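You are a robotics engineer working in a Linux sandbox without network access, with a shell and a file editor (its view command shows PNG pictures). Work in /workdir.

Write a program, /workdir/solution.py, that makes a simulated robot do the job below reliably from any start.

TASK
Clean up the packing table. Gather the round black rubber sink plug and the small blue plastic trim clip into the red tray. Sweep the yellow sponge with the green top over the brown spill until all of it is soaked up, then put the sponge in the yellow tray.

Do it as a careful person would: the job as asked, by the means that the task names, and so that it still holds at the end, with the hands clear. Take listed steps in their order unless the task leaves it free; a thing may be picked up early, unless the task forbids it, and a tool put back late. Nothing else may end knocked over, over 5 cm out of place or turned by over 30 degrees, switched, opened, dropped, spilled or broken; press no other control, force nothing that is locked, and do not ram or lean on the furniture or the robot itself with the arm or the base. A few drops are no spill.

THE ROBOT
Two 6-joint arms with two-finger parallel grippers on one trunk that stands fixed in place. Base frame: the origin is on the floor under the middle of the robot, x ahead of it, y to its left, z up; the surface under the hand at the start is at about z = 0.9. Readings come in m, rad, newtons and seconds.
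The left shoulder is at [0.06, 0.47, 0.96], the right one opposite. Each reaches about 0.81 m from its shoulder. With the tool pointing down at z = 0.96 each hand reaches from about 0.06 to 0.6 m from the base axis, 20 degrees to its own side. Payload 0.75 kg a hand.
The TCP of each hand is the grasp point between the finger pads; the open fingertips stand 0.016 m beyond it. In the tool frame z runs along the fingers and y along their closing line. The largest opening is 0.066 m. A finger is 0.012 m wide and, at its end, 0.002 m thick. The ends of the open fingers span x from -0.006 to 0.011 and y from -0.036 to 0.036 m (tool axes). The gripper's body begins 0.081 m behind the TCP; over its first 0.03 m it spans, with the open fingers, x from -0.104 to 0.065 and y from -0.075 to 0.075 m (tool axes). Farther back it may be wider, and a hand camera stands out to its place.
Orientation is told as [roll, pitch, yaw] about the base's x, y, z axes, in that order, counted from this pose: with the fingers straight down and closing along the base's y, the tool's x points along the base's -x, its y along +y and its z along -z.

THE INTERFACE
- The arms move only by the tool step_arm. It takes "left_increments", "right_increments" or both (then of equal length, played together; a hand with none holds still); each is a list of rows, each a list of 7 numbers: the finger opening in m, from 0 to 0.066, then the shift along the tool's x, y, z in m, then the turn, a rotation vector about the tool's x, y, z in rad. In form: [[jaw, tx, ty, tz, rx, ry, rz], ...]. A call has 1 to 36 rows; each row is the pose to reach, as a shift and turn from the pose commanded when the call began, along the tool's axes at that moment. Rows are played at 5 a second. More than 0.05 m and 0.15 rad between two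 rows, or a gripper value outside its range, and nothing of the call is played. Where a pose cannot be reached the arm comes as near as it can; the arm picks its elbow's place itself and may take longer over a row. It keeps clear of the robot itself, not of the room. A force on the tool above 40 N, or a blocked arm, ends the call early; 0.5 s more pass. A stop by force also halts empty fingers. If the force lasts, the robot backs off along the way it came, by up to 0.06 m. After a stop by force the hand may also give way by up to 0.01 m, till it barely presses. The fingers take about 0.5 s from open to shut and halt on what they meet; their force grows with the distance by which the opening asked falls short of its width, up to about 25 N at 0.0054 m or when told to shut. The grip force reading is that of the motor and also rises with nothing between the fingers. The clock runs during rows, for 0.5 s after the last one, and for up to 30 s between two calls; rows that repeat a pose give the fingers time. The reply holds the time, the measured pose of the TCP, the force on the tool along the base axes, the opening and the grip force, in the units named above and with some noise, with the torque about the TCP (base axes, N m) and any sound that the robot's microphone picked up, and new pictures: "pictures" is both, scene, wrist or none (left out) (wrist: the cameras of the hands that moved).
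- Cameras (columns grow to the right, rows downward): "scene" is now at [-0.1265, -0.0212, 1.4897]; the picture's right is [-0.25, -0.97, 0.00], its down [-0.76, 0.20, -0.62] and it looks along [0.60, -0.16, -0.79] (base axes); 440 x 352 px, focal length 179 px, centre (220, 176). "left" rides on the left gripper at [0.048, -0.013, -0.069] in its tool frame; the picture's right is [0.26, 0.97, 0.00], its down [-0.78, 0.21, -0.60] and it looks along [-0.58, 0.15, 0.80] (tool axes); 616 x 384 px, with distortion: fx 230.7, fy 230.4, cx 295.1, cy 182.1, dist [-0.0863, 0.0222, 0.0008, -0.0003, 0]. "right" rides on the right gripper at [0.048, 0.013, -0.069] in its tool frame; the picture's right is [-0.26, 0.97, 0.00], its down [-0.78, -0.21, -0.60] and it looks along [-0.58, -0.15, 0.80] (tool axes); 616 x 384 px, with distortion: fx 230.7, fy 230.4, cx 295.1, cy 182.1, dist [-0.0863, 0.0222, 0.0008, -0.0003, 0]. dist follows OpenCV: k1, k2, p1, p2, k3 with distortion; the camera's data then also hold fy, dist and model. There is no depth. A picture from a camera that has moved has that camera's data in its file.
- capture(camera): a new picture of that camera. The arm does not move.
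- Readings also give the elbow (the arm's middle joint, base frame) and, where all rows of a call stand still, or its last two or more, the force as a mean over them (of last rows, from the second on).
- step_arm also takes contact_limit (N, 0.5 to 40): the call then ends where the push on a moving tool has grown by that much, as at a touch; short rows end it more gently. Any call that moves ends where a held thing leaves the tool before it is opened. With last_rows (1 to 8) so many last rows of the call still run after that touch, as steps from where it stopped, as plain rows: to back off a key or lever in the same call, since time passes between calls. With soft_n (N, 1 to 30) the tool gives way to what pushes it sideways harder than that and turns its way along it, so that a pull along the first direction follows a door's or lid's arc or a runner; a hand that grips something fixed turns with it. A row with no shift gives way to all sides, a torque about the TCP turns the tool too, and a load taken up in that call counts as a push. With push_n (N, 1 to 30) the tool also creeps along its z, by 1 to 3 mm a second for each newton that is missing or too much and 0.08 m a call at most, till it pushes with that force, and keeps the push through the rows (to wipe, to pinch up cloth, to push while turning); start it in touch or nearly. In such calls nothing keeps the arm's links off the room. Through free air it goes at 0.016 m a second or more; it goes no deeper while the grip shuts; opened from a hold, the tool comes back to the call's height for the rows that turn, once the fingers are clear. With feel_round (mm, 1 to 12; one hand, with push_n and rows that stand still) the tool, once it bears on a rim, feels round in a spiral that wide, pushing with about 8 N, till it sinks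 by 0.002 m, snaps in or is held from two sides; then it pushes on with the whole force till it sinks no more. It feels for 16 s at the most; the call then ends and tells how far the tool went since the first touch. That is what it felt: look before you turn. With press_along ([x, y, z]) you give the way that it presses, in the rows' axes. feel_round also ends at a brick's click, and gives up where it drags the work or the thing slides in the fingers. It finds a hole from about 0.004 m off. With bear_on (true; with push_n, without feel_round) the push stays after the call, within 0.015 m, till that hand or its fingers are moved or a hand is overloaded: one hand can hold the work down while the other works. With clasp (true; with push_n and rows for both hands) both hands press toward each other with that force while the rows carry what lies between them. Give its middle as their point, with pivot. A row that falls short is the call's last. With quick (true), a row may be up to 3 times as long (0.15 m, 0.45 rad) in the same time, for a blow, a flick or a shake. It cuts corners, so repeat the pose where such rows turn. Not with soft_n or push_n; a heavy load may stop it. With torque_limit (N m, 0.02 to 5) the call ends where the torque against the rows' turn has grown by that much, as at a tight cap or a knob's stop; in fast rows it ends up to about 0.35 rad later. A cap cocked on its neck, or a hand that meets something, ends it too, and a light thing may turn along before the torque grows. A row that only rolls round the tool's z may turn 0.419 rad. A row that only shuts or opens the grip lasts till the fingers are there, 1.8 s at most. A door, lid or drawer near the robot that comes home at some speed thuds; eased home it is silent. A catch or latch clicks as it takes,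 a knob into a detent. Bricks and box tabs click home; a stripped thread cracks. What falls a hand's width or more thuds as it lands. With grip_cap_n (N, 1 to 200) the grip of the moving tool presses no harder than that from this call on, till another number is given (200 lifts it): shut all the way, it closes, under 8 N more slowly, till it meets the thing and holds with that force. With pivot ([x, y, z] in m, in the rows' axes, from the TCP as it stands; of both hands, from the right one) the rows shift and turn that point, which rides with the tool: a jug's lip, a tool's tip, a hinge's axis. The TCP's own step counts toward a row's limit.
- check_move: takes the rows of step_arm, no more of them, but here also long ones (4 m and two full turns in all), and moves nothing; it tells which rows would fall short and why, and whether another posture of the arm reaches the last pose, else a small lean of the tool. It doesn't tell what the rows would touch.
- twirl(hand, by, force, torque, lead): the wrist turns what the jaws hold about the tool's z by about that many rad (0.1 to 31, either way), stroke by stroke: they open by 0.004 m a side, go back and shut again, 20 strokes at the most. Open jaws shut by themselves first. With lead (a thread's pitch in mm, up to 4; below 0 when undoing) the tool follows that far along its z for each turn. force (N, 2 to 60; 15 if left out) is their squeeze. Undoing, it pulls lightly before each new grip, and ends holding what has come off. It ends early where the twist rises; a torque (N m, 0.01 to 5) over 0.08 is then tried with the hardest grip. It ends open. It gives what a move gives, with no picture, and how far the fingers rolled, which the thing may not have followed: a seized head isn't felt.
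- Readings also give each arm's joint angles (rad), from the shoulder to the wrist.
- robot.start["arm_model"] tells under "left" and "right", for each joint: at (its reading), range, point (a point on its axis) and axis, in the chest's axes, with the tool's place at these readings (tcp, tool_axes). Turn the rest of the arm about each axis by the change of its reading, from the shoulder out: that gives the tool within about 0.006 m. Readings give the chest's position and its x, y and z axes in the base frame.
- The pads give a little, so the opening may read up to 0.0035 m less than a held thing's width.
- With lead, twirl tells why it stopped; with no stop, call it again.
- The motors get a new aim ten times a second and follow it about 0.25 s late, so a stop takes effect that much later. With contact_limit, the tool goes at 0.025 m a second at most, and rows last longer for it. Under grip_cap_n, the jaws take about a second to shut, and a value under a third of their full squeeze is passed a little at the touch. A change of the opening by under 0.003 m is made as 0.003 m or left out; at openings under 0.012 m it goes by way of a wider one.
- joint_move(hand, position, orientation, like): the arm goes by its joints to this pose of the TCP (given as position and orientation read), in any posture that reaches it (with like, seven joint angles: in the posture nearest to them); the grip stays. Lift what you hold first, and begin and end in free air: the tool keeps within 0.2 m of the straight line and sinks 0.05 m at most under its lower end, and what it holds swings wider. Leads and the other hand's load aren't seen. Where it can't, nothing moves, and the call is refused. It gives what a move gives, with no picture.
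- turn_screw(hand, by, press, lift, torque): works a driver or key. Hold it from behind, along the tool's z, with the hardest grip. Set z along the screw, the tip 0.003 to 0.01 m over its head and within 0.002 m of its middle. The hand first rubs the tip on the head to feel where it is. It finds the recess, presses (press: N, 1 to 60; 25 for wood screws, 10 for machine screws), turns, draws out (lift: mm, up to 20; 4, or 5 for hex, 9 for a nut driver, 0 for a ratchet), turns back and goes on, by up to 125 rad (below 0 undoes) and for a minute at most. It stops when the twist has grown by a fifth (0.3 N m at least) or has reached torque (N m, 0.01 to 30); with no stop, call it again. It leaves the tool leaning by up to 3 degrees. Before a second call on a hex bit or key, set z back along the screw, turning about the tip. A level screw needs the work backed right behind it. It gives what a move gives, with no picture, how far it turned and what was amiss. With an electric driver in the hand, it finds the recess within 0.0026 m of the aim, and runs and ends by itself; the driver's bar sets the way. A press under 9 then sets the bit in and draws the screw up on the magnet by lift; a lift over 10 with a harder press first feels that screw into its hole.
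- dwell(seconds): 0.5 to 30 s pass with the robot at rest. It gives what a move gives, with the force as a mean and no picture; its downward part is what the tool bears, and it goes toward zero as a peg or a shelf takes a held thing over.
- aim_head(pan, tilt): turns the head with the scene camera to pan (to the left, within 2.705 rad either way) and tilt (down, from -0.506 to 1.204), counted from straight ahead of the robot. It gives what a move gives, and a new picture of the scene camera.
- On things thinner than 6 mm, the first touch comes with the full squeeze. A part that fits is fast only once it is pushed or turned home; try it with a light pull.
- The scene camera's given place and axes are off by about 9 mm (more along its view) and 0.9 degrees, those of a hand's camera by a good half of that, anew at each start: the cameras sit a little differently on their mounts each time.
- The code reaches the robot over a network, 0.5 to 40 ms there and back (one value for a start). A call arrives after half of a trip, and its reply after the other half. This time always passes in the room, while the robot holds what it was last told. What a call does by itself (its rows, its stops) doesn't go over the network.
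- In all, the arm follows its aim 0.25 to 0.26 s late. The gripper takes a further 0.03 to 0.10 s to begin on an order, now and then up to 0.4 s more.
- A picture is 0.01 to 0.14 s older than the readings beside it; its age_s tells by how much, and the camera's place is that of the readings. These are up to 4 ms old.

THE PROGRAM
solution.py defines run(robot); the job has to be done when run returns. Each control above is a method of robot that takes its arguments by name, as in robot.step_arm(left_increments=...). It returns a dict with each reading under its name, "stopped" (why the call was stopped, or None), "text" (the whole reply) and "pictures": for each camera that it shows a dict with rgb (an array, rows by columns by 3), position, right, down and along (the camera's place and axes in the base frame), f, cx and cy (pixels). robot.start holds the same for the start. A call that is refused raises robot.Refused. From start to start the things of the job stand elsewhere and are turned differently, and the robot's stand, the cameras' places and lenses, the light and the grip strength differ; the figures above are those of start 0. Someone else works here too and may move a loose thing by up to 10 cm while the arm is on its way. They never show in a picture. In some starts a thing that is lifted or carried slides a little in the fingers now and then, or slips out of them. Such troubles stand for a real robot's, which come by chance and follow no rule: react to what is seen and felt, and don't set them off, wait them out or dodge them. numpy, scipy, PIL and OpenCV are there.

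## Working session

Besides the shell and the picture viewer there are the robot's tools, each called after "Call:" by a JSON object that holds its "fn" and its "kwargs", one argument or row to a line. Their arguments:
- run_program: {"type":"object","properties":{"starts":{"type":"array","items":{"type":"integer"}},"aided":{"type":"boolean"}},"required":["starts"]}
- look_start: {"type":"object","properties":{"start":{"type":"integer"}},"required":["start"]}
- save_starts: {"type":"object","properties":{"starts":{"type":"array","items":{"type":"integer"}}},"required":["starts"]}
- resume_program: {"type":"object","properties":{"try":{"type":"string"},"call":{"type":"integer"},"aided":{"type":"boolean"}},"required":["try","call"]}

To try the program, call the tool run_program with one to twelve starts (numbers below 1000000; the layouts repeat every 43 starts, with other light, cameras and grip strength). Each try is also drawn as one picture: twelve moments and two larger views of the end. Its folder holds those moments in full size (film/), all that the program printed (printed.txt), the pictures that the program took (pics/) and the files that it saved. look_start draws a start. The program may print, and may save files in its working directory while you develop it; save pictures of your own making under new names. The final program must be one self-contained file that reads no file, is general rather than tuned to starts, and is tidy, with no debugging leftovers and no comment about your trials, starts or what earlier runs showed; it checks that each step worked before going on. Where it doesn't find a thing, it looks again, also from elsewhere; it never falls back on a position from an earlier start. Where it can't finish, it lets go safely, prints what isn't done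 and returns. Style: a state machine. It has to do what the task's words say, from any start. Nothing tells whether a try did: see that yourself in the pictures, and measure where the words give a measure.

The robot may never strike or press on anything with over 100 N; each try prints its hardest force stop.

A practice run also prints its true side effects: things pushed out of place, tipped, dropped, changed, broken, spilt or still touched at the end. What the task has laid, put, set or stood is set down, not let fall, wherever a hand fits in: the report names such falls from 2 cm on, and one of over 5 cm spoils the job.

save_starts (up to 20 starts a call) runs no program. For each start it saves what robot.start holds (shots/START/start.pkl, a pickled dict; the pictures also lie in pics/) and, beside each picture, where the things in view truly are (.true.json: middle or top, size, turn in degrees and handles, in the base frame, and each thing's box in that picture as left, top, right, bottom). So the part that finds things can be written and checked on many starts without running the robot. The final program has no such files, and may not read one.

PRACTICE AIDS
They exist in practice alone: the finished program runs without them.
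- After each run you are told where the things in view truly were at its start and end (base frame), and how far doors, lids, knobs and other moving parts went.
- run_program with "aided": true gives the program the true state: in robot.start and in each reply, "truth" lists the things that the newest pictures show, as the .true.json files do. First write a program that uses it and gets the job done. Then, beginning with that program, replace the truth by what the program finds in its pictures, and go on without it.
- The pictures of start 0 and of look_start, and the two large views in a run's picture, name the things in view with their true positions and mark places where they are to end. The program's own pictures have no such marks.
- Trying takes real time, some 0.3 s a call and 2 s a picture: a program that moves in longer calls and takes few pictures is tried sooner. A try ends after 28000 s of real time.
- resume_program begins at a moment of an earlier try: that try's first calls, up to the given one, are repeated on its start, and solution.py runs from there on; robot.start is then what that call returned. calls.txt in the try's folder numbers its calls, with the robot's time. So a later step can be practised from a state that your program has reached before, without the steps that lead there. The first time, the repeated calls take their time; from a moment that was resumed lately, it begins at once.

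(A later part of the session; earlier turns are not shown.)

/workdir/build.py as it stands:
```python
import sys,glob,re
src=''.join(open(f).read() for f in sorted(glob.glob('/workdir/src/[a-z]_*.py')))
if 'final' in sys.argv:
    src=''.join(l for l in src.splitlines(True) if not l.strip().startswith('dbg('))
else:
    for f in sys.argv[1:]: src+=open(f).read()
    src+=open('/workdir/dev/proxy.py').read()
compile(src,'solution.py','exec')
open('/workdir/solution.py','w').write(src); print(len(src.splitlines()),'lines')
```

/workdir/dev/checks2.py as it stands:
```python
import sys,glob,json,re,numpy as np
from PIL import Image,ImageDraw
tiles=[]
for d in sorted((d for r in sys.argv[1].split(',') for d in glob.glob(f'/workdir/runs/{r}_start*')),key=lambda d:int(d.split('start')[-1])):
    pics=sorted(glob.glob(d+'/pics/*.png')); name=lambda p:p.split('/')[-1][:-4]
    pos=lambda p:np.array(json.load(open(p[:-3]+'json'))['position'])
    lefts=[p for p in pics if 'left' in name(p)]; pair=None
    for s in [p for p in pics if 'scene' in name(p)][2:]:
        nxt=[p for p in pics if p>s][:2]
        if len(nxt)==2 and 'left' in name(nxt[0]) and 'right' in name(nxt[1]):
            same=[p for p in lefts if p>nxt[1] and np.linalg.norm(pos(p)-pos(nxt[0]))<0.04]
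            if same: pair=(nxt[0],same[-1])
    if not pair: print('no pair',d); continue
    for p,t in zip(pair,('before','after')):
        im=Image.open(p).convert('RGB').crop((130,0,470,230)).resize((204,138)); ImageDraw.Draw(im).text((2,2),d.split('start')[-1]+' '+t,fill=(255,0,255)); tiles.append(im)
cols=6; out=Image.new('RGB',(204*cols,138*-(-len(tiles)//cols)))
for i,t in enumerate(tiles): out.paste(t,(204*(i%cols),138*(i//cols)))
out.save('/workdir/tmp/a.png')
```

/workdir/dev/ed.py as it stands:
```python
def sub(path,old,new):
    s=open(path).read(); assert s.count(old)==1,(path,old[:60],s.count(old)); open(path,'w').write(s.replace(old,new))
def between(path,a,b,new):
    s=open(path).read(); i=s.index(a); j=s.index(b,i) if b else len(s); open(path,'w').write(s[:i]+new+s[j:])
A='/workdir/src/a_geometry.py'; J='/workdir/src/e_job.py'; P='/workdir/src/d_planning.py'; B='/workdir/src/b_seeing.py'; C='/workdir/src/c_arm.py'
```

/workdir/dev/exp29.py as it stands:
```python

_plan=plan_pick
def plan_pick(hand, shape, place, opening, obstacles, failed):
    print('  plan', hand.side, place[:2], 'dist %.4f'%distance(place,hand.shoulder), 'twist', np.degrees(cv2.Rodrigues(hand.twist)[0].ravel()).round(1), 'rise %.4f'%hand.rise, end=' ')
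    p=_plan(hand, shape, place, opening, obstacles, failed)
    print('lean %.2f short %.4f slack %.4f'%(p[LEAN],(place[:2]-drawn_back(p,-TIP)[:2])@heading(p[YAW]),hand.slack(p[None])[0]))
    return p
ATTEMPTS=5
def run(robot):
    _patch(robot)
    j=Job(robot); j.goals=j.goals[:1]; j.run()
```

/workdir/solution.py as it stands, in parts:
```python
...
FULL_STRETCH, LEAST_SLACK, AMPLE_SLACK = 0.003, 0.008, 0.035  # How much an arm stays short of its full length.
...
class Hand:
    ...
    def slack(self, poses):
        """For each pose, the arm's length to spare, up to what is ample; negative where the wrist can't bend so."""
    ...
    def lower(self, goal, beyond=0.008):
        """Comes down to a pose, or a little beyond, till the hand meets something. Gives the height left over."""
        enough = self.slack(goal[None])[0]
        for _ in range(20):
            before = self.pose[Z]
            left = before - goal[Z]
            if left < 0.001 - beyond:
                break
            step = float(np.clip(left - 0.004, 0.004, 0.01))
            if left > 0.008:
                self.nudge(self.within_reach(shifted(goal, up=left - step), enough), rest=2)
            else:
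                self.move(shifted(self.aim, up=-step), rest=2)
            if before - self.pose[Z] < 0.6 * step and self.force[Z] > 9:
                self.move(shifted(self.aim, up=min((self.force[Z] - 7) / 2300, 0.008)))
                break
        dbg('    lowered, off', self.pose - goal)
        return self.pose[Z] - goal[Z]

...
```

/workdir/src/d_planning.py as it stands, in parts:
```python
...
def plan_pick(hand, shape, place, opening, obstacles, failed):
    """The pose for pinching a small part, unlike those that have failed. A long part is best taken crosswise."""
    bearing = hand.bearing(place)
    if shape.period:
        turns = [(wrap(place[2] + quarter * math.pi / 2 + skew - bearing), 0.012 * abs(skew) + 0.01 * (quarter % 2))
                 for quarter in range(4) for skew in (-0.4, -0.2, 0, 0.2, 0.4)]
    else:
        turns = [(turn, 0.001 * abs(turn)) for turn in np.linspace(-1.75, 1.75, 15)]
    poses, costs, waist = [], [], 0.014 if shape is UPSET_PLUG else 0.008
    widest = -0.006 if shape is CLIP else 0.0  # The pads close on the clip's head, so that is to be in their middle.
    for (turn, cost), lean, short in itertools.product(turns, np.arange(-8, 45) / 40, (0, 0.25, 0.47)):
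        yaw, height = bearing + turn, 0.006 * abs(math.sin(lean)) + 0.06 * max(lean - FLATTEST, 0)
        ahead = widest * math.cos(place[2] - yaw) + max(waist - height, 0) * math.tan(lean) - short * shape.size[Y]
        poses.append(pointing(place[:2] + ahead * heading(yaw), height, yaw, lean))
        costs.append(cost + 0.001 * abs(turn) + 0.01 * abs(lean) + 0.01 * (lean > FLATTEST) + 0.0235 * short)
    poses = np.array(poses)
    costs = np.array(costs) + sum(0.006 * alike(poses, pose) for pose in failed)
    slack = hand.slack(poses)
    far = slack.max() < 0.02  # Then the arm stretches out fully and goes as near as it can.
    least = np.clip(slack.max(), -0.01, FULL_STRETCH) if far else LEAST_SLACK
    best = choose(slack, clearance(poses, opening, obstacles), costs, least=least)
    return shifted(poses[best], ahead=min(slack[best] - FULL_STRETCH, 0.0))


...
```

Call:
{"fn": "resume_program", "kwargs": {
  "try": "107_start801",
  "call": 8
}}

```text
start 801: the program ran to its end; ended at 135 s after 67 calls; force stops 0; side effects: none; picture: runs/112_start801/film.png
truly, at the start (base frame, m): trim clip middle [0.327, 0.187, 0.909], turned 85.0 degrees; parts tray middle [0.396, 0.082, 0.92], turned -172.0 degrees; sink plug middle [0.702, 0.094, 0.91], turned -43.0 degrees; sponge middle [0.348, -0.189, 0.916]; parts tray middle [0.584, -0.227, 0.915], turned -29.0 degrees; brake pad box middle [0.43, -0.4, 0.937], turned -86.0 degrees
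truly, at the end (base frame, m): parts tray middle [0.397, 0.081, 0.92], turned -172.0 degrees; sink plug middle [0.407, 0.07, 0.914], turned -47.0 degrees; sponge middle [0.348, -0.189, 0.916]; parts tray middle [0.584, -0.227, 0.915], turned -29.0 degrees; fuel filter box middle [0.43, -0.58, 0.97], turned -98.0 degrees; brake pad box middle [0.43, -0.4, 0.937], turned -86.0 degrees; parts tray middle [0.42, -0.8, 0.93], turned -90.0 degrees
  plan left [0.7324 0.0395] dist 0.7984 twist [ 0.4 -0.8  0. ] rise -0.0000 lean 1.07 short 0.0110 slack 0.0050
  plan left [0.7332 0.0481] dist 0.7945 twist [ 0.5 -1.8  0. ] rise -0.0054 lean 1.05 short 0.0110 slack 0.0039
  plan left [0.66   0.0702] dist 0.7210 twist [ 1.2 -2.9  0. ] rise -0.0021 lean 0.88 short -0.0041 slack 0.0350
  plan left [0.66   0.0752] dist 0.7182 twist [ 0.7 -3.1  0. ] rise -0.0047 lean 0.88 short -0.0041 slack 0.0350
The job is done.
```

Call:
{"fn": "resume_program", "kwargs": {
  "try": "080_start454",
  "call": 9
}}

```text
start 454: the program ran to its end; ended at 118 s after 51 calls; force stops 0; side effects: none; picture: runs/113_start454/film.png
truly, at the start (base frame, m): trim clip middle [0.508, 0.309, 0.909], turned 138.0 degrees; parts tray middle [0.375, 0.093, 0.92], turned 33.0 degrees; sink plug middle [0.629, 0.077, 0.91], turned 65.0 degrees; sponge middle [0.362, -0.218, 0.916]; parts tray middle [0.634, -0.143, 0.915], turned -92.0 degrees; brake pad box middle [0.43, -0.4, 0.937], turned -86.0 degrees
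truly, at the end (base frame, m): trim clip middle [0.508, 0.309, 0.909], turned 138.0 degrees; parts tray middle [0.377, 0.089, 0.92], turned 32.0 degrees; sink plug middle [0.388, 0.092, 0.914], turned 88.0 degrees; sponge middle [0.362, -0.218, 0.916]; parts tray middle [0.634, -0.143, 0.915], turned -92.0 degrees; fuel filter box middle [0.43, -0.58, 0.97], turned -98.0 degrees; brake pad box middle [0.43, -0.4, 0.937], turned -86.0 degrees; parts tray middle [0.42, -0.8, 0.93], turned -90.0 degrees
  plan left [0.7224 0.0336] dist 0.7932 twist [1.3 0.8 0. ] rise -0.0053 lean 1.05 short 0.0059 slack 0.0054
  plan left [0.7164 0.0356] dist 0.7871 twist [0.9 0.4 0. ] rise -0.0112 lean 1.05 short 0.0059 slack 0.0098
  plan left [0.6516 0.0662] dist 0.7163 twist [1.3 0.7 0. ] rise -0.0033 lean 0.80 short -0.0038 slack 0.0350
  plan left [0.6483 0.0668] dist 0.7132 twist [ 0.8 -0.2  0. ] rise -0.0086 lean 0.80 short -0.0038 slack 0.0350
The job is done.
```

Call:
{"fn": "resume_program", "kwargs": {
  "try": "080_start458",
  "call": 9
}}

```text
start 458: the program ran to its end; ended at 90 s after 36 calls; force stops 0; side effects: none; picture: runs/114_start458/film.png
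truly, at the start (base frame, m): parts tray middle [0.483, -0.137, 0.92], turned 96.0 degrees; sink plug middle [0.644, -0.133, 0.91], turned 51.0 degrees; sponge middle [0.415, -0.392, 0.916]; parts tray middle [0.676, -0.3, 0.915], turned -136.0 degrees; brake pad box middle [0.43, -0.6, 0.937], turned -86.0 degrees
truly, at the end (base frame, m): parts tray middle [0.484, -0.139, 0.92], turned 96.0 degrees; sink plug middle [0.492, -0.122, 0.914], turned 69.0 degrees; sponge middle [0.415, -0.392, 0.916]; parts tray middle [0.676, -0.3, 0.915], turned -136.0 degrees; brake pad box middle [0.43, -0.6, 0.937], turned -86.0 degrees; fuel filter box middle [0.43, -0.78, 0.97], turned -98.0 degrees
truly, parts that move: top packing table drawer slides from 0 (shut) to 336 (open) mm: 0 at the start, 0 to 0 on the way, 0 at the end
  plan right [ 0.6593 -0.1346] dist 0.6868 twist [-5.1 -3.8  0. ] rise 0.0001 lean 0.57 short -0.0031 slack 0.0172
  plan right [ 0.655  -0.1342] dist 0.6832 twist [-3.7 -4.1 -0. ] rise -0.0028 lean 0.57 short -0.0031 slack 0.0170
The job is done.
```

```bash
cd /workdir && python3 - <<'E'
import sys; sys.path.insert(0,'dev')
from ed import *
sub(P,'+ 0.0235 * short)','+ 0.1 * short ** 2)')
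E
python3 build.py dev/resumed.py dev/exp29.py; grep -h "grip_cap_n': 15" runs/11[234]*/trace.txt | cut -c1-150
```

```text
1665 lines
  #14 l t=53.0 n=3 p=[0.7097, 0.0612, 0.919] o=[-0.045, -1.021, -0.525] F=[-12.27, 8.09, 2.34] w=0.0418 ff=12.7 pic {'grip_cap_n': 15}  
  #47 l t=100.8 n=3 p=[0.6559, 0.0865, 0.9194] o=[-0.042, -0.871, -0.543] F=[-0.23, 2.85, 8.93] w=0.0437 ff=11.7 pic {'grip_cap_n': 15}  
  #12 l t=53.6 n=3 p=[0.7022, 0.048, 0.9253] o=[-0.009, -1.061, -0.579] F=[9.98, -5.58, 2.46] w=0.0434 ff=13.3 pic {'grip_cap_n': 15}  
  #31 l t=83.0 n=3 p=[0.6469, 0.075, 0.9251] o=[-0.009, -0.829, -0.592] F=[3.12, -0.88, 9.25] w=0.0437 ff=13.4 pic {'grip_cap_n': 15}  
  #18 r t=60.2 n=3 p=[0.6492, -0.1374, 0.923] o=[0.088, -0.553, 0.469] F=[1.53, -0.19, 5.43] w=0.0435 ff=14.2 pic {'grip_cap_n': 15}  
```

Call:
{"fn": "resume_program", "kwargs": {
  "try": "107_start801",
  "call": 8
}}

```text
start 801: the program ran to its end; ended at 95 s after 40 calls; force stops 1, the hardest at 40 N; side effects: none; picture: runs/115_start801/film.png
truly, at the start (base frame, m): trim clip middle [0.327, 0.187, 0.909], turned 85.0 degrees; parts tray middle [0.396, 0.082, 0.92], turned -172.0 degrees; sink plug middle [0.702, 0.094, 0.91], turned -43.0 degrees; sponge middle [0.348, -0.189, 0.916]; parts tray middle [0.584, -0.227, 0.915], turned -29.0 degrees; brake pad box middle [0.43, -0.4, 0.937], turned -86.0 degrees
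truly, at the end (base frame, m): parts tray middle [0.401, 0.077, 0.92], turned -172.0 degrees; sink plug middle [0.404, 0.07, 0.914], turned -48.0 degrees; sponge middle [0.348, -0.189, 0.916]; parts tray middle [0.584, -0.227, 0.915], turned -29.0 degrees; fuel filter box middle [0.43, -0.58, 0.97], turned -98.0 degrees; brake pad box middle [0.43, -0.4, 0.937], turned -86.0 degrees; parts tray middle [0.42, -0.8, 0.93], turned -90.0 degrees
  plan left [0.7328 0.0397] dist 0.7986 twist [ 0.5 -0.9  0. ] rise -0.0001 lean 1.07 short 0.0110 slack 0.0049
  plan left [0.7333 0.0481] dist 0.7946 twist [ 0.6 -1.7  0. ] rise -0.0053 lean 1.10 short 0.0059 slack 0.0047
SHIFT_PART: the left arm was stopped on its way
The job is done.
```

```bash
cd /workdir && awk '/STATE PICK_PART/{n++} n==1' runs/115_start801/trace.txt | grep -v "fit " | sed -n '6,26p' | cut -c1-200; echo; awk '/STATE SHIFT_PART/{n++} n==1' runs/112_start801/trace.txt | grep -v "fit " | sed -n '1,14p' | cut -c1-130
```

```text
  #8 l t=44.8 n=1 p=[0.685, 0.0781, 0.9658] o=[-0.081, -1.094, -0.492] F=[-23.95, 13.24, -0.61] w=0.0659 ff=0.0 pic   
  #9 l t=46.2 n=4 p=[0.7131, 0.0623, 0.9556] o=[-0.046, -1.07, -0.513] F=[-22.85, 14.62, 0.03] w=0.0659 ff=0.0 pic   
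  #10 l t=47.3 n=3 p=[0.713, 0.0603, 0.9522] o=[-0.061, -1.079, -0.504] F=[2.02, -1.29, 5.47] w=0.0659 ff=0.2 pic   
  #11 l t=48.4 n=3 p=[0.7121, 0.0601, 0.9333] o=[-0.061, -1.064, -0.505] F=[6.23, -3.44, 4.6] w=0.0659 ff=0.1 pic   
  #12 l t=49.6 n=3 p=[0.713, 0.0577, 0.9295] o=[-0.065, -1.068, -0.509] F=[-25.94, 15.01, 1.49] w=0.0659 ff=0.0 pic   
  #13 l t=50.7 n=3 p=[0.7141, 0.0568, 0.9267] o=[-0.065, -1.074, -0.509] F=[-3.15, 1.12, 3.96] w=0.0659 ff=0.1 pic   
  #14 l t=51.9 n=3 p=[0.7139, 0.0572, 0.9206] o=[-0.065, -1.072, -0.509] F=[2.8, -2.35, 4.65] w=0.0659 ff=0.1 pic   
    lowered, off [-0.0009 -0.0019 -0.0033 -0.0037  0.0001 -0.0033]
  #15 l t=54.2 n=3 p=[0.715, 0.0571, 0.9199] o=[-0.065, -1.081, -0.506] F=[10.28, -6.64, 3.69] w=0.0434 ff=12.1 pic {'grip_cap_n': 15}  
  #16 l t=55.1 n=2 p=[0.7109, 0.0595, 0.9203] o=[-0.056, -1.056, -0.515] F=[29.3, -18.5, -0.2] w=0.0435 ff=11.4 pic {'grip_cap_n': 10}  
STATE SHIFT_PART
  #17 l t=56.5 n=4 p=[0.71, 0.06, 0.9204] o=[-0.056, -1.047, -0.515] F=[20.9, -12.9, -3.9] w=0.0435 ff=11.5 pic   
  #18 l t=57.8 n=4 p=[0.7089, 0.0603, 0.9222] o=[-0.061, -1.037, -0.511] F=[2.5, -1.4, -4.8] w=0.0435 ff=11.0 pic   
  #19 l t=59.1 n=4 p=[0.7087, 0.0609, 0.9242] o=[-0.061, -1.032, -0.509] F=[-6.1, 5.2, -6.2] w=0.0435 ff=12.0 pic   
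  #20 l t=60.5 n=4 p=[0.7078, 0.0611, 0.9257] o=[-0.061, -1.024, -0.512] F=[-23.7, 13.4, -1.2] w=0.0435 ff=11.7 pic  stopped in row 4 (left hand): the force on the tool passed its limit at 40 N (the r
SETBACK the left arm was stopped on its way
  #21 l t=61.6 n=3 p=[0.7005, 0.0653, 0.944] o=[-0.058, -0.997, -0.515] F=[32.2, -18.7, -3.2] w=0.0435 ff=11.2 pic   
STATE SET_DOWN_PART
  #22 l t=65.7 n=18 p=[0.3655, 0.1045, 0.997] o=[-0.026, 0.024, -0.871] F=[14.73, -16.39, 2.0] w=0.0435 ff=11.1 pic   
    see red tray  [0.39   0.0825 1.7151] twist [ 1.  -1.7  0. ] rise -0.0053
  #23 l t=70.2 n=9 p=[0.3974, 0.0766, 1.0063] o=[-0.023, -0.452, -0.634] F=[12.78, -15.09, 1.81] w=0.0435 ff=11.1 pic   

STATE SHIFT_PART
  #16 l t=55.3 n=4 p=[0.7042, 0.0641, 0.9196] o=[-0.047, -0.993, -0.524] F=[-7.2, 5.0, -4.6] w=0.0419 ff=11.2 pic   
  #17 l t=56.6 n=4 p=[0.7038, 0.0643, 0.9191] o=[-0.049, -0.988, -0.522] F=[2.3, -1.1, -6.0] w=0.0419 ff=11.6 pic   
  #18 l t=57.9 n=4 p=[0.7036, 0.0644, 0.9246] o=[-0.049, -0.986, -0.522] F=[-8.1, 4.5, -6.7] w=0.0419 ff=11.1 pic   
  #19 l t=60.3 n=9 p=[0.6366, 0.0925, 0.9263] o=[-0.047, -1.014, -0.521] F=[20.7, -13.5, -5.9] w=0.0418 ff=11.2 pic   
  #20 l t=61.4 n=3 p=[0.6369, 0.0917, 0.9275] o=[-0.049, -1.022, -0.521] F=[18.88, -11.27, -3.7] w=0.0418 ff=11.4 pic   
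  #21 l t=62.5 n=3 p=[0.6355, 0.0924, 0.9238] o=[-0.049, -1.022, -0.521] F=[18.17, -10.82, -3.48] w=0.0418 ff=11.2 pic   
  #22 l t=63.7 n=3 p=[0.636, 0.0922, 0.9248] o=[-0.049, -1.03, -0.52] F=[14.82, -8.94, -2.24] w=0.0418 ff=11.0 pic   
  #23 l t=64.8 n=3 p=[0.6358, 0.092, 0.9246] o=[-0.054, -1.035, -0.515] F=[11.88, -8.89, -0.57] w=0.0418 ff=11.1 pic   
  #24 l t=65.9 n=3 p=[0.6359, 0.0918, 0.9247] o=[-0.056, -1.042, -0.515] F=[10.47, -6.55, 0.79] w=0.0418 ff=10.8 pic   
  #25 l t=67.1 n=3 p=[0.6354, 0.0923, 0.9234] o=[-0.052, -1.047, -0.517] F=[8.34, -5.02, 1.83] w=0.0418 ff=11.2 pic   
  #26 l t=68.2 n=3 p=[0.6351, 0.0925, 0.9224] o=[-0.05, -1.051, -0.519] F=[7.31, -4.26, 2.67] w=0.0418 ff=10.7 pic   
  #27 l t=69.3 n=3 p=[0.6357, 0.092, 0.9232] o=[-0.052, -1.058, -0.517] F=[0.54, 0.07, 4.24] w=0.0418 ff=11.4 pic   
  #28 l t=70.5 n=3 p=[0.636, 0.0923, 0.9228] o=[-0.047, -1.066, -0.52] F=[2.36, -1.38, 5.49] w=0.0418 ff=11.2 pic   
```

```bash
cd /workdir && python3 - <<'E'
import sys; sys.path.insert(0,'dev')
from ed import *
sub(C,'enough = self.slack(goal[None])[0]','enough = max(self.slack(goal[None])[0], FULL_STRETCH)')
E
python3 build.py final && cp solution.py tmp/final_v10.py && rm -rf tmp/src_v10 && cp -r src tmp/src_v10 && python3 dev/lint.py | grep -v "\[\]"; grep -nE "dbg|truth|open\(|pickle" solution.py; awk 'length>120' solution.py | wc -l; diff tmp/final_v9.py solution.py | grep '^>'
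```

```text
1601 lines
unused top ['run']
stored never read set()
0
> FULL_STRETCH, LEAST_SLACK, AMPLE_SLACK = 0.003, 0.008, 0.035  # How much an arm stays short of its full length.
>         lack = np.clip(min(LEAST_SLACK, enough) - slack.max(), 0, 0.04)
>         enough = max(self.slack(goal[None])[0], FULL_STRETCH)
> def choose(slack, room, cost, ample=0.012, least=LEAST_SLACK):
>     if slack.max() < least:
>     return int(np.argmax(np.where(slack >= least, worth, -np.inf)))
>         costs.append(cost + 0.001 * abs(turn) + 0.01 * abs(lean) + 0.01 * (lean > FLATTEST) + 0.1 * short ** 2)
>     slack = hand.slack(poses)
>     far = slack.max() < 0.02  # Then the arm stretches out fully and goes as near as it can.
>     least = np.clip(slack.max(), -0.01, FULL_STRETCH) if far else LEAST_SLACK
>     best = choose(slack, clearance(poses, opening, obstacles), costs, least=least)
>     return shifted(poses[best], ahead=min(slack[best] - FULL_STRETCH, 0.0))
```

Call:
{"fn": "run_program", "kwargs": {
  "starts": [806,807,808,809,810,811,812,813,814,815,816,844]
}}

```text
start 806: the program ran to its end; ended at 288 s after 152 calls; force stops 0; side effects: none; picture: runs/116_start806/film.png
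truly, at the start (base frame, m): trim clip middle [0.357, 0.131, 0.909], turned -132.0 degrees; parts tray middle [0.488, -0.023, 0.92], turned -179.0 degrees; sink plug middle [0.584, 0.175, 0.91], turned 58.0 degrees; sponge middle [0.358, -0.223, 0.916]; parts tray middle [0.66, -0.186, 0.915], turned 0.0 degrees; brake pad box middle [0.38, -0.45, 0.937], turned -86.0 degrees
truly, at the end (base frame, m): trim clip middle [0.479, -0.003, 0.913], turned 78.0 degrees; parts tray middle [0.493, -0.013, 0.92], turned -179.0 degrees; sink plug middle [0.511, -0.036, 0.914], turned 23.0 degrees; sponge middle [0.662, -0.187, 0.92]; parts tray middle [0.66, -0.186, 0.915], turned 0.0 degrees; brake pad box middle [0.38, -0.45, 0.937], turned -86.0 degrees; fuel filter box middle [0.38, -0.63, 0.97], turned -98.0 degrees
truly, parts that move: top packing table drawer slides from 0 (shut) to 336 (open) mm: 0 at the start, 0 to 0 on the way, 0 at the end; second packing table drawer slides from 0 (shut) to 336 (open) mm: 0 at the start, 0 to 0 on the way, 0 at the end
PICK_PART: the trim clip is not where it was
The job is done.

start 807: the program ran to its end; ended at 328 s after 184 calls; force stops 0; side effects: none; picture: runs/116_start807/film.png
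truly, at the start (base frame, m): trim clip middle [0.299, 0.245, 0.909], turned 65.0 degrees; parts tray middle [0.412, 0.266, 0.92], turned -97.0 degrees; sink plug middle [0.672, 0.252, 0.91], turned -129.0 degrees; sponge middle [0.381, -0.195, 0.916]; parts tray middle [0.58, -0.118, 0.917], turned -96.0 degrees; brake pad box middle [0.38, -0.35, 0.937], turned -86.0 degrees
truly, at the end (base frame, m): trim clip middle [0.385, 0.273, 0.913], turned -180.0 degrees; parts tray middle [0.412, 0.264, 0.92], turned -96.0 degrees; sink plug middle [0.425, 0.248, 0.914], turned -161.0 degrees; sponge middle [0.58, -0.117, 0.922]; parts tray middle [0.58, -0.118, 0.917], turned -96.0 degrees; fuel filter box middle [0.38, -0.53, 0.97], turned -98.0 degrees; brake pad box middle [0.38, -0.35, 0.937], turned -86.0 degrees; parts tray middle [0.37, -0.75, 0.93], turned -90.0 degrees
truly, parts that move: top packing table drawer slides from 0 (shut) to 336 (open) mm: 0 at the start, 0 to 0 on the way, 0 at the end; scanner clear key slides from 0 (shut) to 4 (open) mm: -0 at the start, -0 to -0 on the way, -0 at the end; second packing table drawer slides from 0 (shut) to 336 (open) mm: 0 at the start, 0 to 0 on the way, 0 at the end
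The job is done.

start 808: the program ran to its end; ended at 288 s after 167 calls; force stops 0; side effects: none; picture: runs/116_start808/film.png
truly, at the start (base frame, m): parts tray middle [0.349, 0.093, 0.92], turned 67.0 degrees; sink plug middle [0.584, 0.188, 0.91], turned -32.0 degrees; sponge middle [0.293, -0.179, 0.916]; parts tray middle [0.519, -0.181, 0.915], turned -93.0 degrees; brake pad box middle [0.38, -0.4, 0.937], turned -86.0 degrees
truly, at the end (base frame, m): trim clip middle [0.335, 0.111, 0.913], turned -24.0 degrees; parts tray middle [0.354, 0.096, 0.92], turned 67.0 degrees; sink plug middle [0.362, 0.075, 0.914], turned -70.0 degrees; sponge middle [0.52, -0.182, 0.92]; parts tray middle [0.519, -0.181, 0.915], turned -93.0 degrees; fuel filter box middle [0.38, -0.58, 0.97], turned -98.0 degrees; brake pad box middle [0.38, -0.4, 0.937], turned -86.0 degrees; parts tray middle [0.37, -0.8, 0.93], turned -90.0 degrees
truly, parts that move: top packing table drawer slides from 0 (shut) to 336 (open) mm: 0 at the start, 0 to 0 on the way, 0 at the end; scanner clear key slides from 0 (shut) to 4 (open) mm: -0 at the start, -0 to -0 on the way, -0 at the end; second packing table drawer slides from 0 (shut) to 336 (open) mm: 0 at the start, 0 to 0 on the way, 0 at the end
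The job is done.

start 809: the program ran to its end; ended at 284 s after 161 calls; force stops 0; side effects: none; picture: runs/116_start809/film.png
truly, at the start (base frame, m): trim clip middle [0.447, 0.26, 0.909], turned -55.0 degrees; parts tray middle [0.47, 0.025, 0.92], turned -100.0 degrees; sink plug middle [0.528, 0.168, 0.91], turned 153.0 degrees; sponge middle [0.337, -0.236, 0.916]; parts tray middle [0.587, -0.204, 0.915], turned 81.0 degrees; brake pad box middle [0.43, -0.45, 0.937], turned -86.0 degrees
truly, at the end (base frame, m): trim clip middle [0.467, 0.034, 0.913], turned -22.0 degrees; parts tray middle [0.471, 0.03, 0.92], turned -101.0 degrees; sink plug middle [0.489, 0.003, 0.914], turned 133.0 degrees; sponge middle [0.584, -0.202, 0.92]; parts tray middle [0.587, -0.204, 0.915], turned 81.0 degrees; brake pad box middle [0.43, -0.45, 0.937], turned -86.0 degrees; fuel filter box middle [0.43, -0.63, 0.97], turned -98.0 degrees
truly, parts that move: top packing table drawer slides from 0 (shut) to 336 (open) mm: 0 at the start, 0 to 0 on the way, 0 at the end; second packing table drawer slides from 0 (shut) to 336 (open) mm: 0 at the start, 0 to 0 on the way, 0 at the end
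The job is done.

start 810: the program ran to its end; ended at 292 s after 160 calls; force stops 0; side effects: none; picture: runs/116_start810/film.png
truly, at the start (base frame, m): trim clip middle [0.515, 0.37, 0.909], turned 167.0 degrees; parts tray middle [0.399, 0.143, 0.92], turned 71.0 degrees; sink plug middle [0.702, 0.27, 0.91], turned 37.0 degrees; sponge middle [0.496, -0.196, 0.916]; parts tray middle [0.571, -0.054, 0.915], turned 166.0 degrees; brake pad box middle [0.43, -0.35, 0.937], turned -86.0 degrees
truly, at the end (base frame, m): trim clip middle [0.401, 0.173, 0.913], turned 76.0 degrees; parts tray middle [0.398, 0.144, 0.92], turned 71.0 degrees; sink plug middle [0.399, 0.126, 0.914], turned -8.0 degrees; sponge middle [0.572, -0.053, 0.92]; parts tray middle [0.571, -0.054, 0.915], turned 166.0 degrees; fuel filter box middle [0.43, -0.53, 0.97], turned -98.0 degrees; brake pad box middle [0.43, -0.35, 0.937], turned -86.0 degrees; parts tray middle [0.42, -0.75, 0.93], turned -90.0 degrees
truly, parts that move: top packing table drawer slides from 0 (shut) to 336 (open) mm: 0 at the start, 0 to 0 on the way, 0 at the end; scanner clear key slides from 0 (shut) to 4 (open) mm: -0 at the start, -0 to -0 on the way, -0 at the end; second packing table drawer slides from 0 (shut) to 336 (open) mm: 0 at the start, 0 to 0 on the way, 0 at the end
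The job is done.

start 811: the program ran to its end; ended at 294 s after 162 calls; force stops 0; side effects: none; picture: runs/116_start811/film.png
truly, at the start (base frame, m): trim clip middle [0.266, 0.105, 0.909], turned 52.0 degrees; parts tray middle [0.413, 0.03, 0.92], turned 97.0 degrees; sink plug middle [0.448, 0.176, 0.91], turned 90.0 degrees; sponge middle [0.378, -0.299, 0.916]; parts tray middle [0.566, -0.132, 0.915], turned 82.0 degrees; brake pad box middle [0.38, -0.45, 0.937], turned -86.0 degrees
truly, at the end (base frame, m): trim clip middle [0.399, 0.06, 0.913], turned 108.0 degrees; parts tray middle [0.41, 0.035, 0.92], turned 98.0 degrees; sink plug middle [0.43, 0.018, 0.914], turned 83.0 degrees; sponge middle [0.567, -0.133, 0.92]; parts tray middle [0.566, -0.132, 0.915], turned 81.0 degrees; brake pad box middle [0.38, -0.45, 0.937], turned -86.0 degrees; fuel filter box middle [0.38, -0.63, 0.97], turned -98.0 degrees
truly, parts that move: top packing table drawer slides from 0 (shut) to 336 (open) mm: 0 at the start, 0 to 0 on the way, 0 at the end; scanner clear key slides from 0 (shut) to 4 (open) mm: -0 at the start, -0 to -0 on the way, -0 at the end; second packing table drawer slides from 0 (shut) to 336 (open) mm: 0 at the start, 0 to 0 on the way, 0 at the end
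The job is done.

start 812: the program ran to its end; ended at 277 s after 150 calls; force stops 0; side effects: none; picture: runs/116_start812/film.png
truly, at the start (base frame, m): trim clip middle [0.339, 0.298, 0.909], turned 84.0 degrees; parts tray middle [0.321, 0.141, 0.92], turned 12.0 degrees; sink plug middle [0.563, 0.221, 0.91], turned 111.0 degrees; sponge middle [0.305, -0.153, 0.916]; parts tray middle [0.515, -0.116, 0.915], turned -42.0 degrees; brake pad box middle [0.38, -0.35, 0.937], turned -86.0 degrees
truly, at the end (base frame, m): trim clip middle [0.303, 0.166, 0.913], turned 103.0 degrees; parts tray middle [0.316, 0.142, 0.92], turned 12.0 degrees; sink plug middle [0.321, 0.122, 0.914], turned 53.0 degrees; sponge middle [0.517, -0.116, 0.92]; parts tray middle [0.515, -0.116, 0.915], turned -42.0 degrees; fuel filter box middle [0.38, -0.53, 0.97], turned -98.0 degrees; brake pad box middle [0.38, -0.35, 0.937], turned -86.0 degrees; parts tray middle [0.37, -0.75, 0.93], turned -90.0 degrees
truly, parts that move: top packing table drawer slides from 0 (shut) to 336 (open) mm: 0 at the start, 0 to 0 on the way, 0 at the end; second packing table drawer slides from 0 (shut) to 336 (open) mm: 0 at the start, 0 to 0 on the way, 0 at the end
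PICK_PART: the sink plug is not where it was
The job is done.

start 813: the program ran to its end; ended at 290 s after 162 calls; force stops 0; side effects: none; picture: runs/116_start813/film.png
truly, at the start (base frame, m): trim clip middle [0.362, 0.194, 0.909], turned 67.0 degrees; parts tray middle [0.362, 0.021, 0.92], turned 159.0 degrees; sink plug middle [0.613, 0.011, 0.91], turned 56.0 degrees; sponge middle [0.431, -0.292, 0.916]; parts tray middle [0.623, -0.203, 0.915], turned -75.0 degrees; brake pad box middle [0.38, -0.45, 0.937], turned -86.0 degrees
truly, at the end (base frame, m): parts tray middle [0.365, 0.02, 0.92], turned 159.0 degrees; sink plug middle [0.373, 0.007, 0.914], turned 34.0 degrees; sponge middle [0.626, -0.206, 0.92]; parts tray middle [0.623, -0.203, 0.915], turned -75.0 degrees; brake pad box middle [0.38, -0.45, 0.937], turned -86.0 degrees; fuel filter box middle [0.38, -0.63, 0.97], turned -98.0 degrees
truly, parts that move: top packing table drawer slides from 0 (shut) to 336 (open) mm: 0 at the start, 0 to 0 on the way, 0 at the end; scanner clear key slides from 0 (shut) to 4 (open) mm: -0 at the start, -0 to -0 on the way, -0 at the end; second packing table drawer slides from 0 (shut) to 336 (open) mm: 0 at the start, 0 to 0 on the way, 0 at the end
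The job is done.

start 814: the program ran to its end; ended at 282 s after 162 calls; force stops 0; side effects: none; picture: runs/116_start814/film.png
truly, at the start (base frame, m): trim clip middle [0.379, 0.293, 0.909], turned 176.0 degrees; parts tray middle [0.367, 0.086, 0.92], turned 12.0 degrees; sink plug middle [0.58, 0.087, 0.91], turned -142.0 degrees; sponge middle [0.294, -0.191, 0.916]; parts tray middle [0.583, -0.155, 0.915], turned 3.0 degrees; brake pad box middle [0.38, -0.4, 0.937], turned -86.0 degrees
truly, at the end (base frame, m): trim clip middle [0.359, 0.108, 0.913], turned 97.0 degrees; parts tray middle [0.371, 0.085, 0.92], turned 11.0 degrees; sink plug middle [0.391, 0.07, 0.914], turned -141.0 degrees; sponge middle [0.583, -0.157, 0.92]; parts tray middle [0.583, -0.155, 0.915], turned 3.0 degrees; fuel filter box middle [0.38, -0.58, 0.97], turned -98.0 degrees; brake pad box middle [0.38, -0.4, 0.937], turned -86.0 degrees; parts tray middle [0.37, -0.8, 0.93], turned -90.0 degrees
truly, parts that move: top packing table drawer slides from 0 (shut) to 336 (open) mm: 0 at the start, 0 to 0 on the way, 0 at the end; scanner clear key slides from 0 (shut) to 4 (open) mm: -0 at the start, -0 to -0 on the way, -0 at the end; second packing table drawer slides from 0 (shut) to 336 (open) mm: 0 at the start, 0 to 0 on the way, 0 at the end
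The job is done.

start 815: the program ran to its end; ended at 289 s after 166 calls; force stops 0; side effects: none; picture: runs/116_start815/film.png
truly, at the start (base frame, m): trim clip middle [0.479, 0.26, 0.909], turned 141.0 degrees; parts tray middle [0.497, -0.013, 0.92], turned -171.0 degrees; sink plug middle [0.598, 0.211, 0.91], turned -150.0 degrees; sponge middle [0.317, -0.284, 0.916]; parts tray middle [0.513, -0.251, 0.915], turned 22.0 degrees; brake pad box middle [0.38, -0.45, 0.937], turned -86.0 degrees
truly, at the end (base frame, m): parts tray middle [0.499, -0.006, 0.92], turned -171.0 degrees; sink plug middle [0.518, -0.024, 0.914], turned 178.0 degrees; sponge middle [0.511, -0.251, 0.92]; parts tray middle [0.513, -0.251, 0.915], turned 22.0 degrees; brake pad box middle [0.38, -0.45, 0.937], turned -86.0 degrees; fuel filter box middle [0.38, -0.63, 0.97], turned -98.0 degrees
truly, parts that move: top packing table drawer slides from 0 (shut) to 336 (open) mm: 0 at the start, 0 to 0 on the way, 0 at the end; scanner clear key slides from 0 (shut) to 4 (open) mm: -0 at the start, -0 to -0 on the way, -0 at the end; second packing table drawer slides from 0 (shut) to 336 (open) mm: 0 at the start, 0 to 0 on the way, 0 at the end
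SET_DOWN_PART: the trim clip slipped out of the fingers
The job is done.

start 816: the program ran to its end; ended at 270 s after 141 calls; force stops 0; side effects: none; picture: runs/116_start816/film.png
truly, at the start (base frame, m): trim clip middle [0.288, 0.198, 0.909], turned 97.0 degrees; parts tray middle [0.462, 0.088, 0.92], turned -62.0 degrees; sink plug middle [0.523, 0.228, 0.91], turned 94.0 degrees; sponge middle [0.349, -0.249, 0.916]; parts tray middle [0.594, -0.166, 0.915], turned -162.0 degrees; brake pad box middle [0.38, -0.45, 0.937], turned -86.0 degrees
truly, at the end (base frame, m): trim clip middle [0.441, 0.102, 0.913], turned 112.0 degrees; parts tray middle [0.458, 0.083, 0.92], turned -62.0 degrees; sink plug middle [0.485, 0.081, 0.914], turned 95.0 degrees; sponge middle [0.598, -0.166, 0.92]; parts tray middle [0.594, -0.166, 0.915], turned -162.0 degrees; brake pad box middle [0.38, -0.45, 0.937], turned -86.0 degrees; fuel filter box middle [0.38, -0.63, 0.97], turned -98.0 degrees
truly, parts that move: top packing table drawer slides from 0 (shut) to 336 (open) mm: 0 at the start, 0 to 0 on the way, 0 at the end; second packing table drawer slides from 0 (shut) to 336 (open) mm: 0 at the start, 0 to 0 on the way, 0 at the end
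The job is done.

start 844: the program ran to its end; ended at 258 s after 144 calls; force stops 0; side effects: none; picture: runs/116_start844/film.png
truly, at the start (base frame, m): trim clip middle [0.327, 0.187, 0.909], turned 85.0 degrees; parts tray middle [0.396, 0.082, 0.92], turned -172.0 degrees; sink plug middle [0.702, 0.094, 0.91], turned -43.0 degrees; sponge middle [0.348, -0.189, 0.916]; parts tray middle [0.584, -0.227, 0.915], turned -29.0 degrees; brake pad box middle [0.43, -0.4, 0.937], turned -86.0 degrees
truly, at the end (base frame, m): trim clip middle [0.385, 0.107, 0.913], turned 100.0 degrees; parts tray middle [0.395, 0.08, 0.92], turned -171.0 degrees; sink plug middle [0.403, 0.069, 0.914], turned -53.0 degrees; sponge middle [0.583, -0.231, 0.92]; parts tray middle [0.584, -0.227, 0.915], turned -29.0 degrees; fuel filter box middle [0.43, -0.58, 0.97], turned -98.0 degrees; brake pad box middle [0.43, -0.4, 0.937], turned -86.0 degrees; parts tray middle [0.42, -0.8, 0.93], turned -90.0 degrees
truly, parts that move: top packing table drawer slides from 0 (shut) to 336 (open) mm: 0 at the start, 0 to 0 on the way, 0 at the end; scanner clear key slides from 0 (shut) to 4 (open) mm: -0 at the start, -0 to -0 on the way, -0 at the end; second packing table drawer slides from 0 (shut) to 336 (open) mm: 0 at the start, 0 to 0 on the way, 0 at the end
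The job is done.
```

```bash
cd /workdir && cat > dev/lastleft.py <<'E'
# the left hand's last pictures before the right hand first looks for the yellow tray
import sys,glob
from PIL import Image,ImageDraw
N=int(sys.argv[1]); rows=[]
for r in sys.argv[2:]:
    ps=sorted(glob.glob(f'/workdir/runs/{r}/pics/*.png')); nm=lambda p:p.split('/')[-1][:-4]
    k=next(i for i,p in enumerate(ps) if 'right' in nm(p) and int(nm(p)[:3])>30)
    rows.append((r,[p for p in ps[:k] if 'left' in nm(p)][-N:]))
o=Image.new('RGB',(N*300,200*len(rows)))
for j,(r,ps) in enumerate(rows):
    for i,p in enumerate(ps):
        im=Image.open(p).convert('RGB').crop((130,0,475,230)).resize((300,200)); ImageDraw.Draw(im).text((2,2),r[-3:]+' '+p.split('/')[-1],fill=(255,0,255)); o.paste(im,(300*i,200*j))
o.save('/workdir/tmp/b.png')
E
python3 dev/lastleft.py 3 116_start813 116_start815; python3 dev/checks2.py 116; python3 - <<'E'
from PIL import Image
a=Image.open('/workdir/tmp/a.png');a=a.resize((a.width*3//4,a.height*3//4),Image.LANCZOS);b=Image.open('/workdir/tmp/b.png')
o=Image.new('RGB',(max(a.width,b.width),a.height+b.height));o.paste(a,(0,0));o.paste(b,(0,a.height));o.save('/workdir/tmp/c.png')
E
```

```text
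(no output)
```

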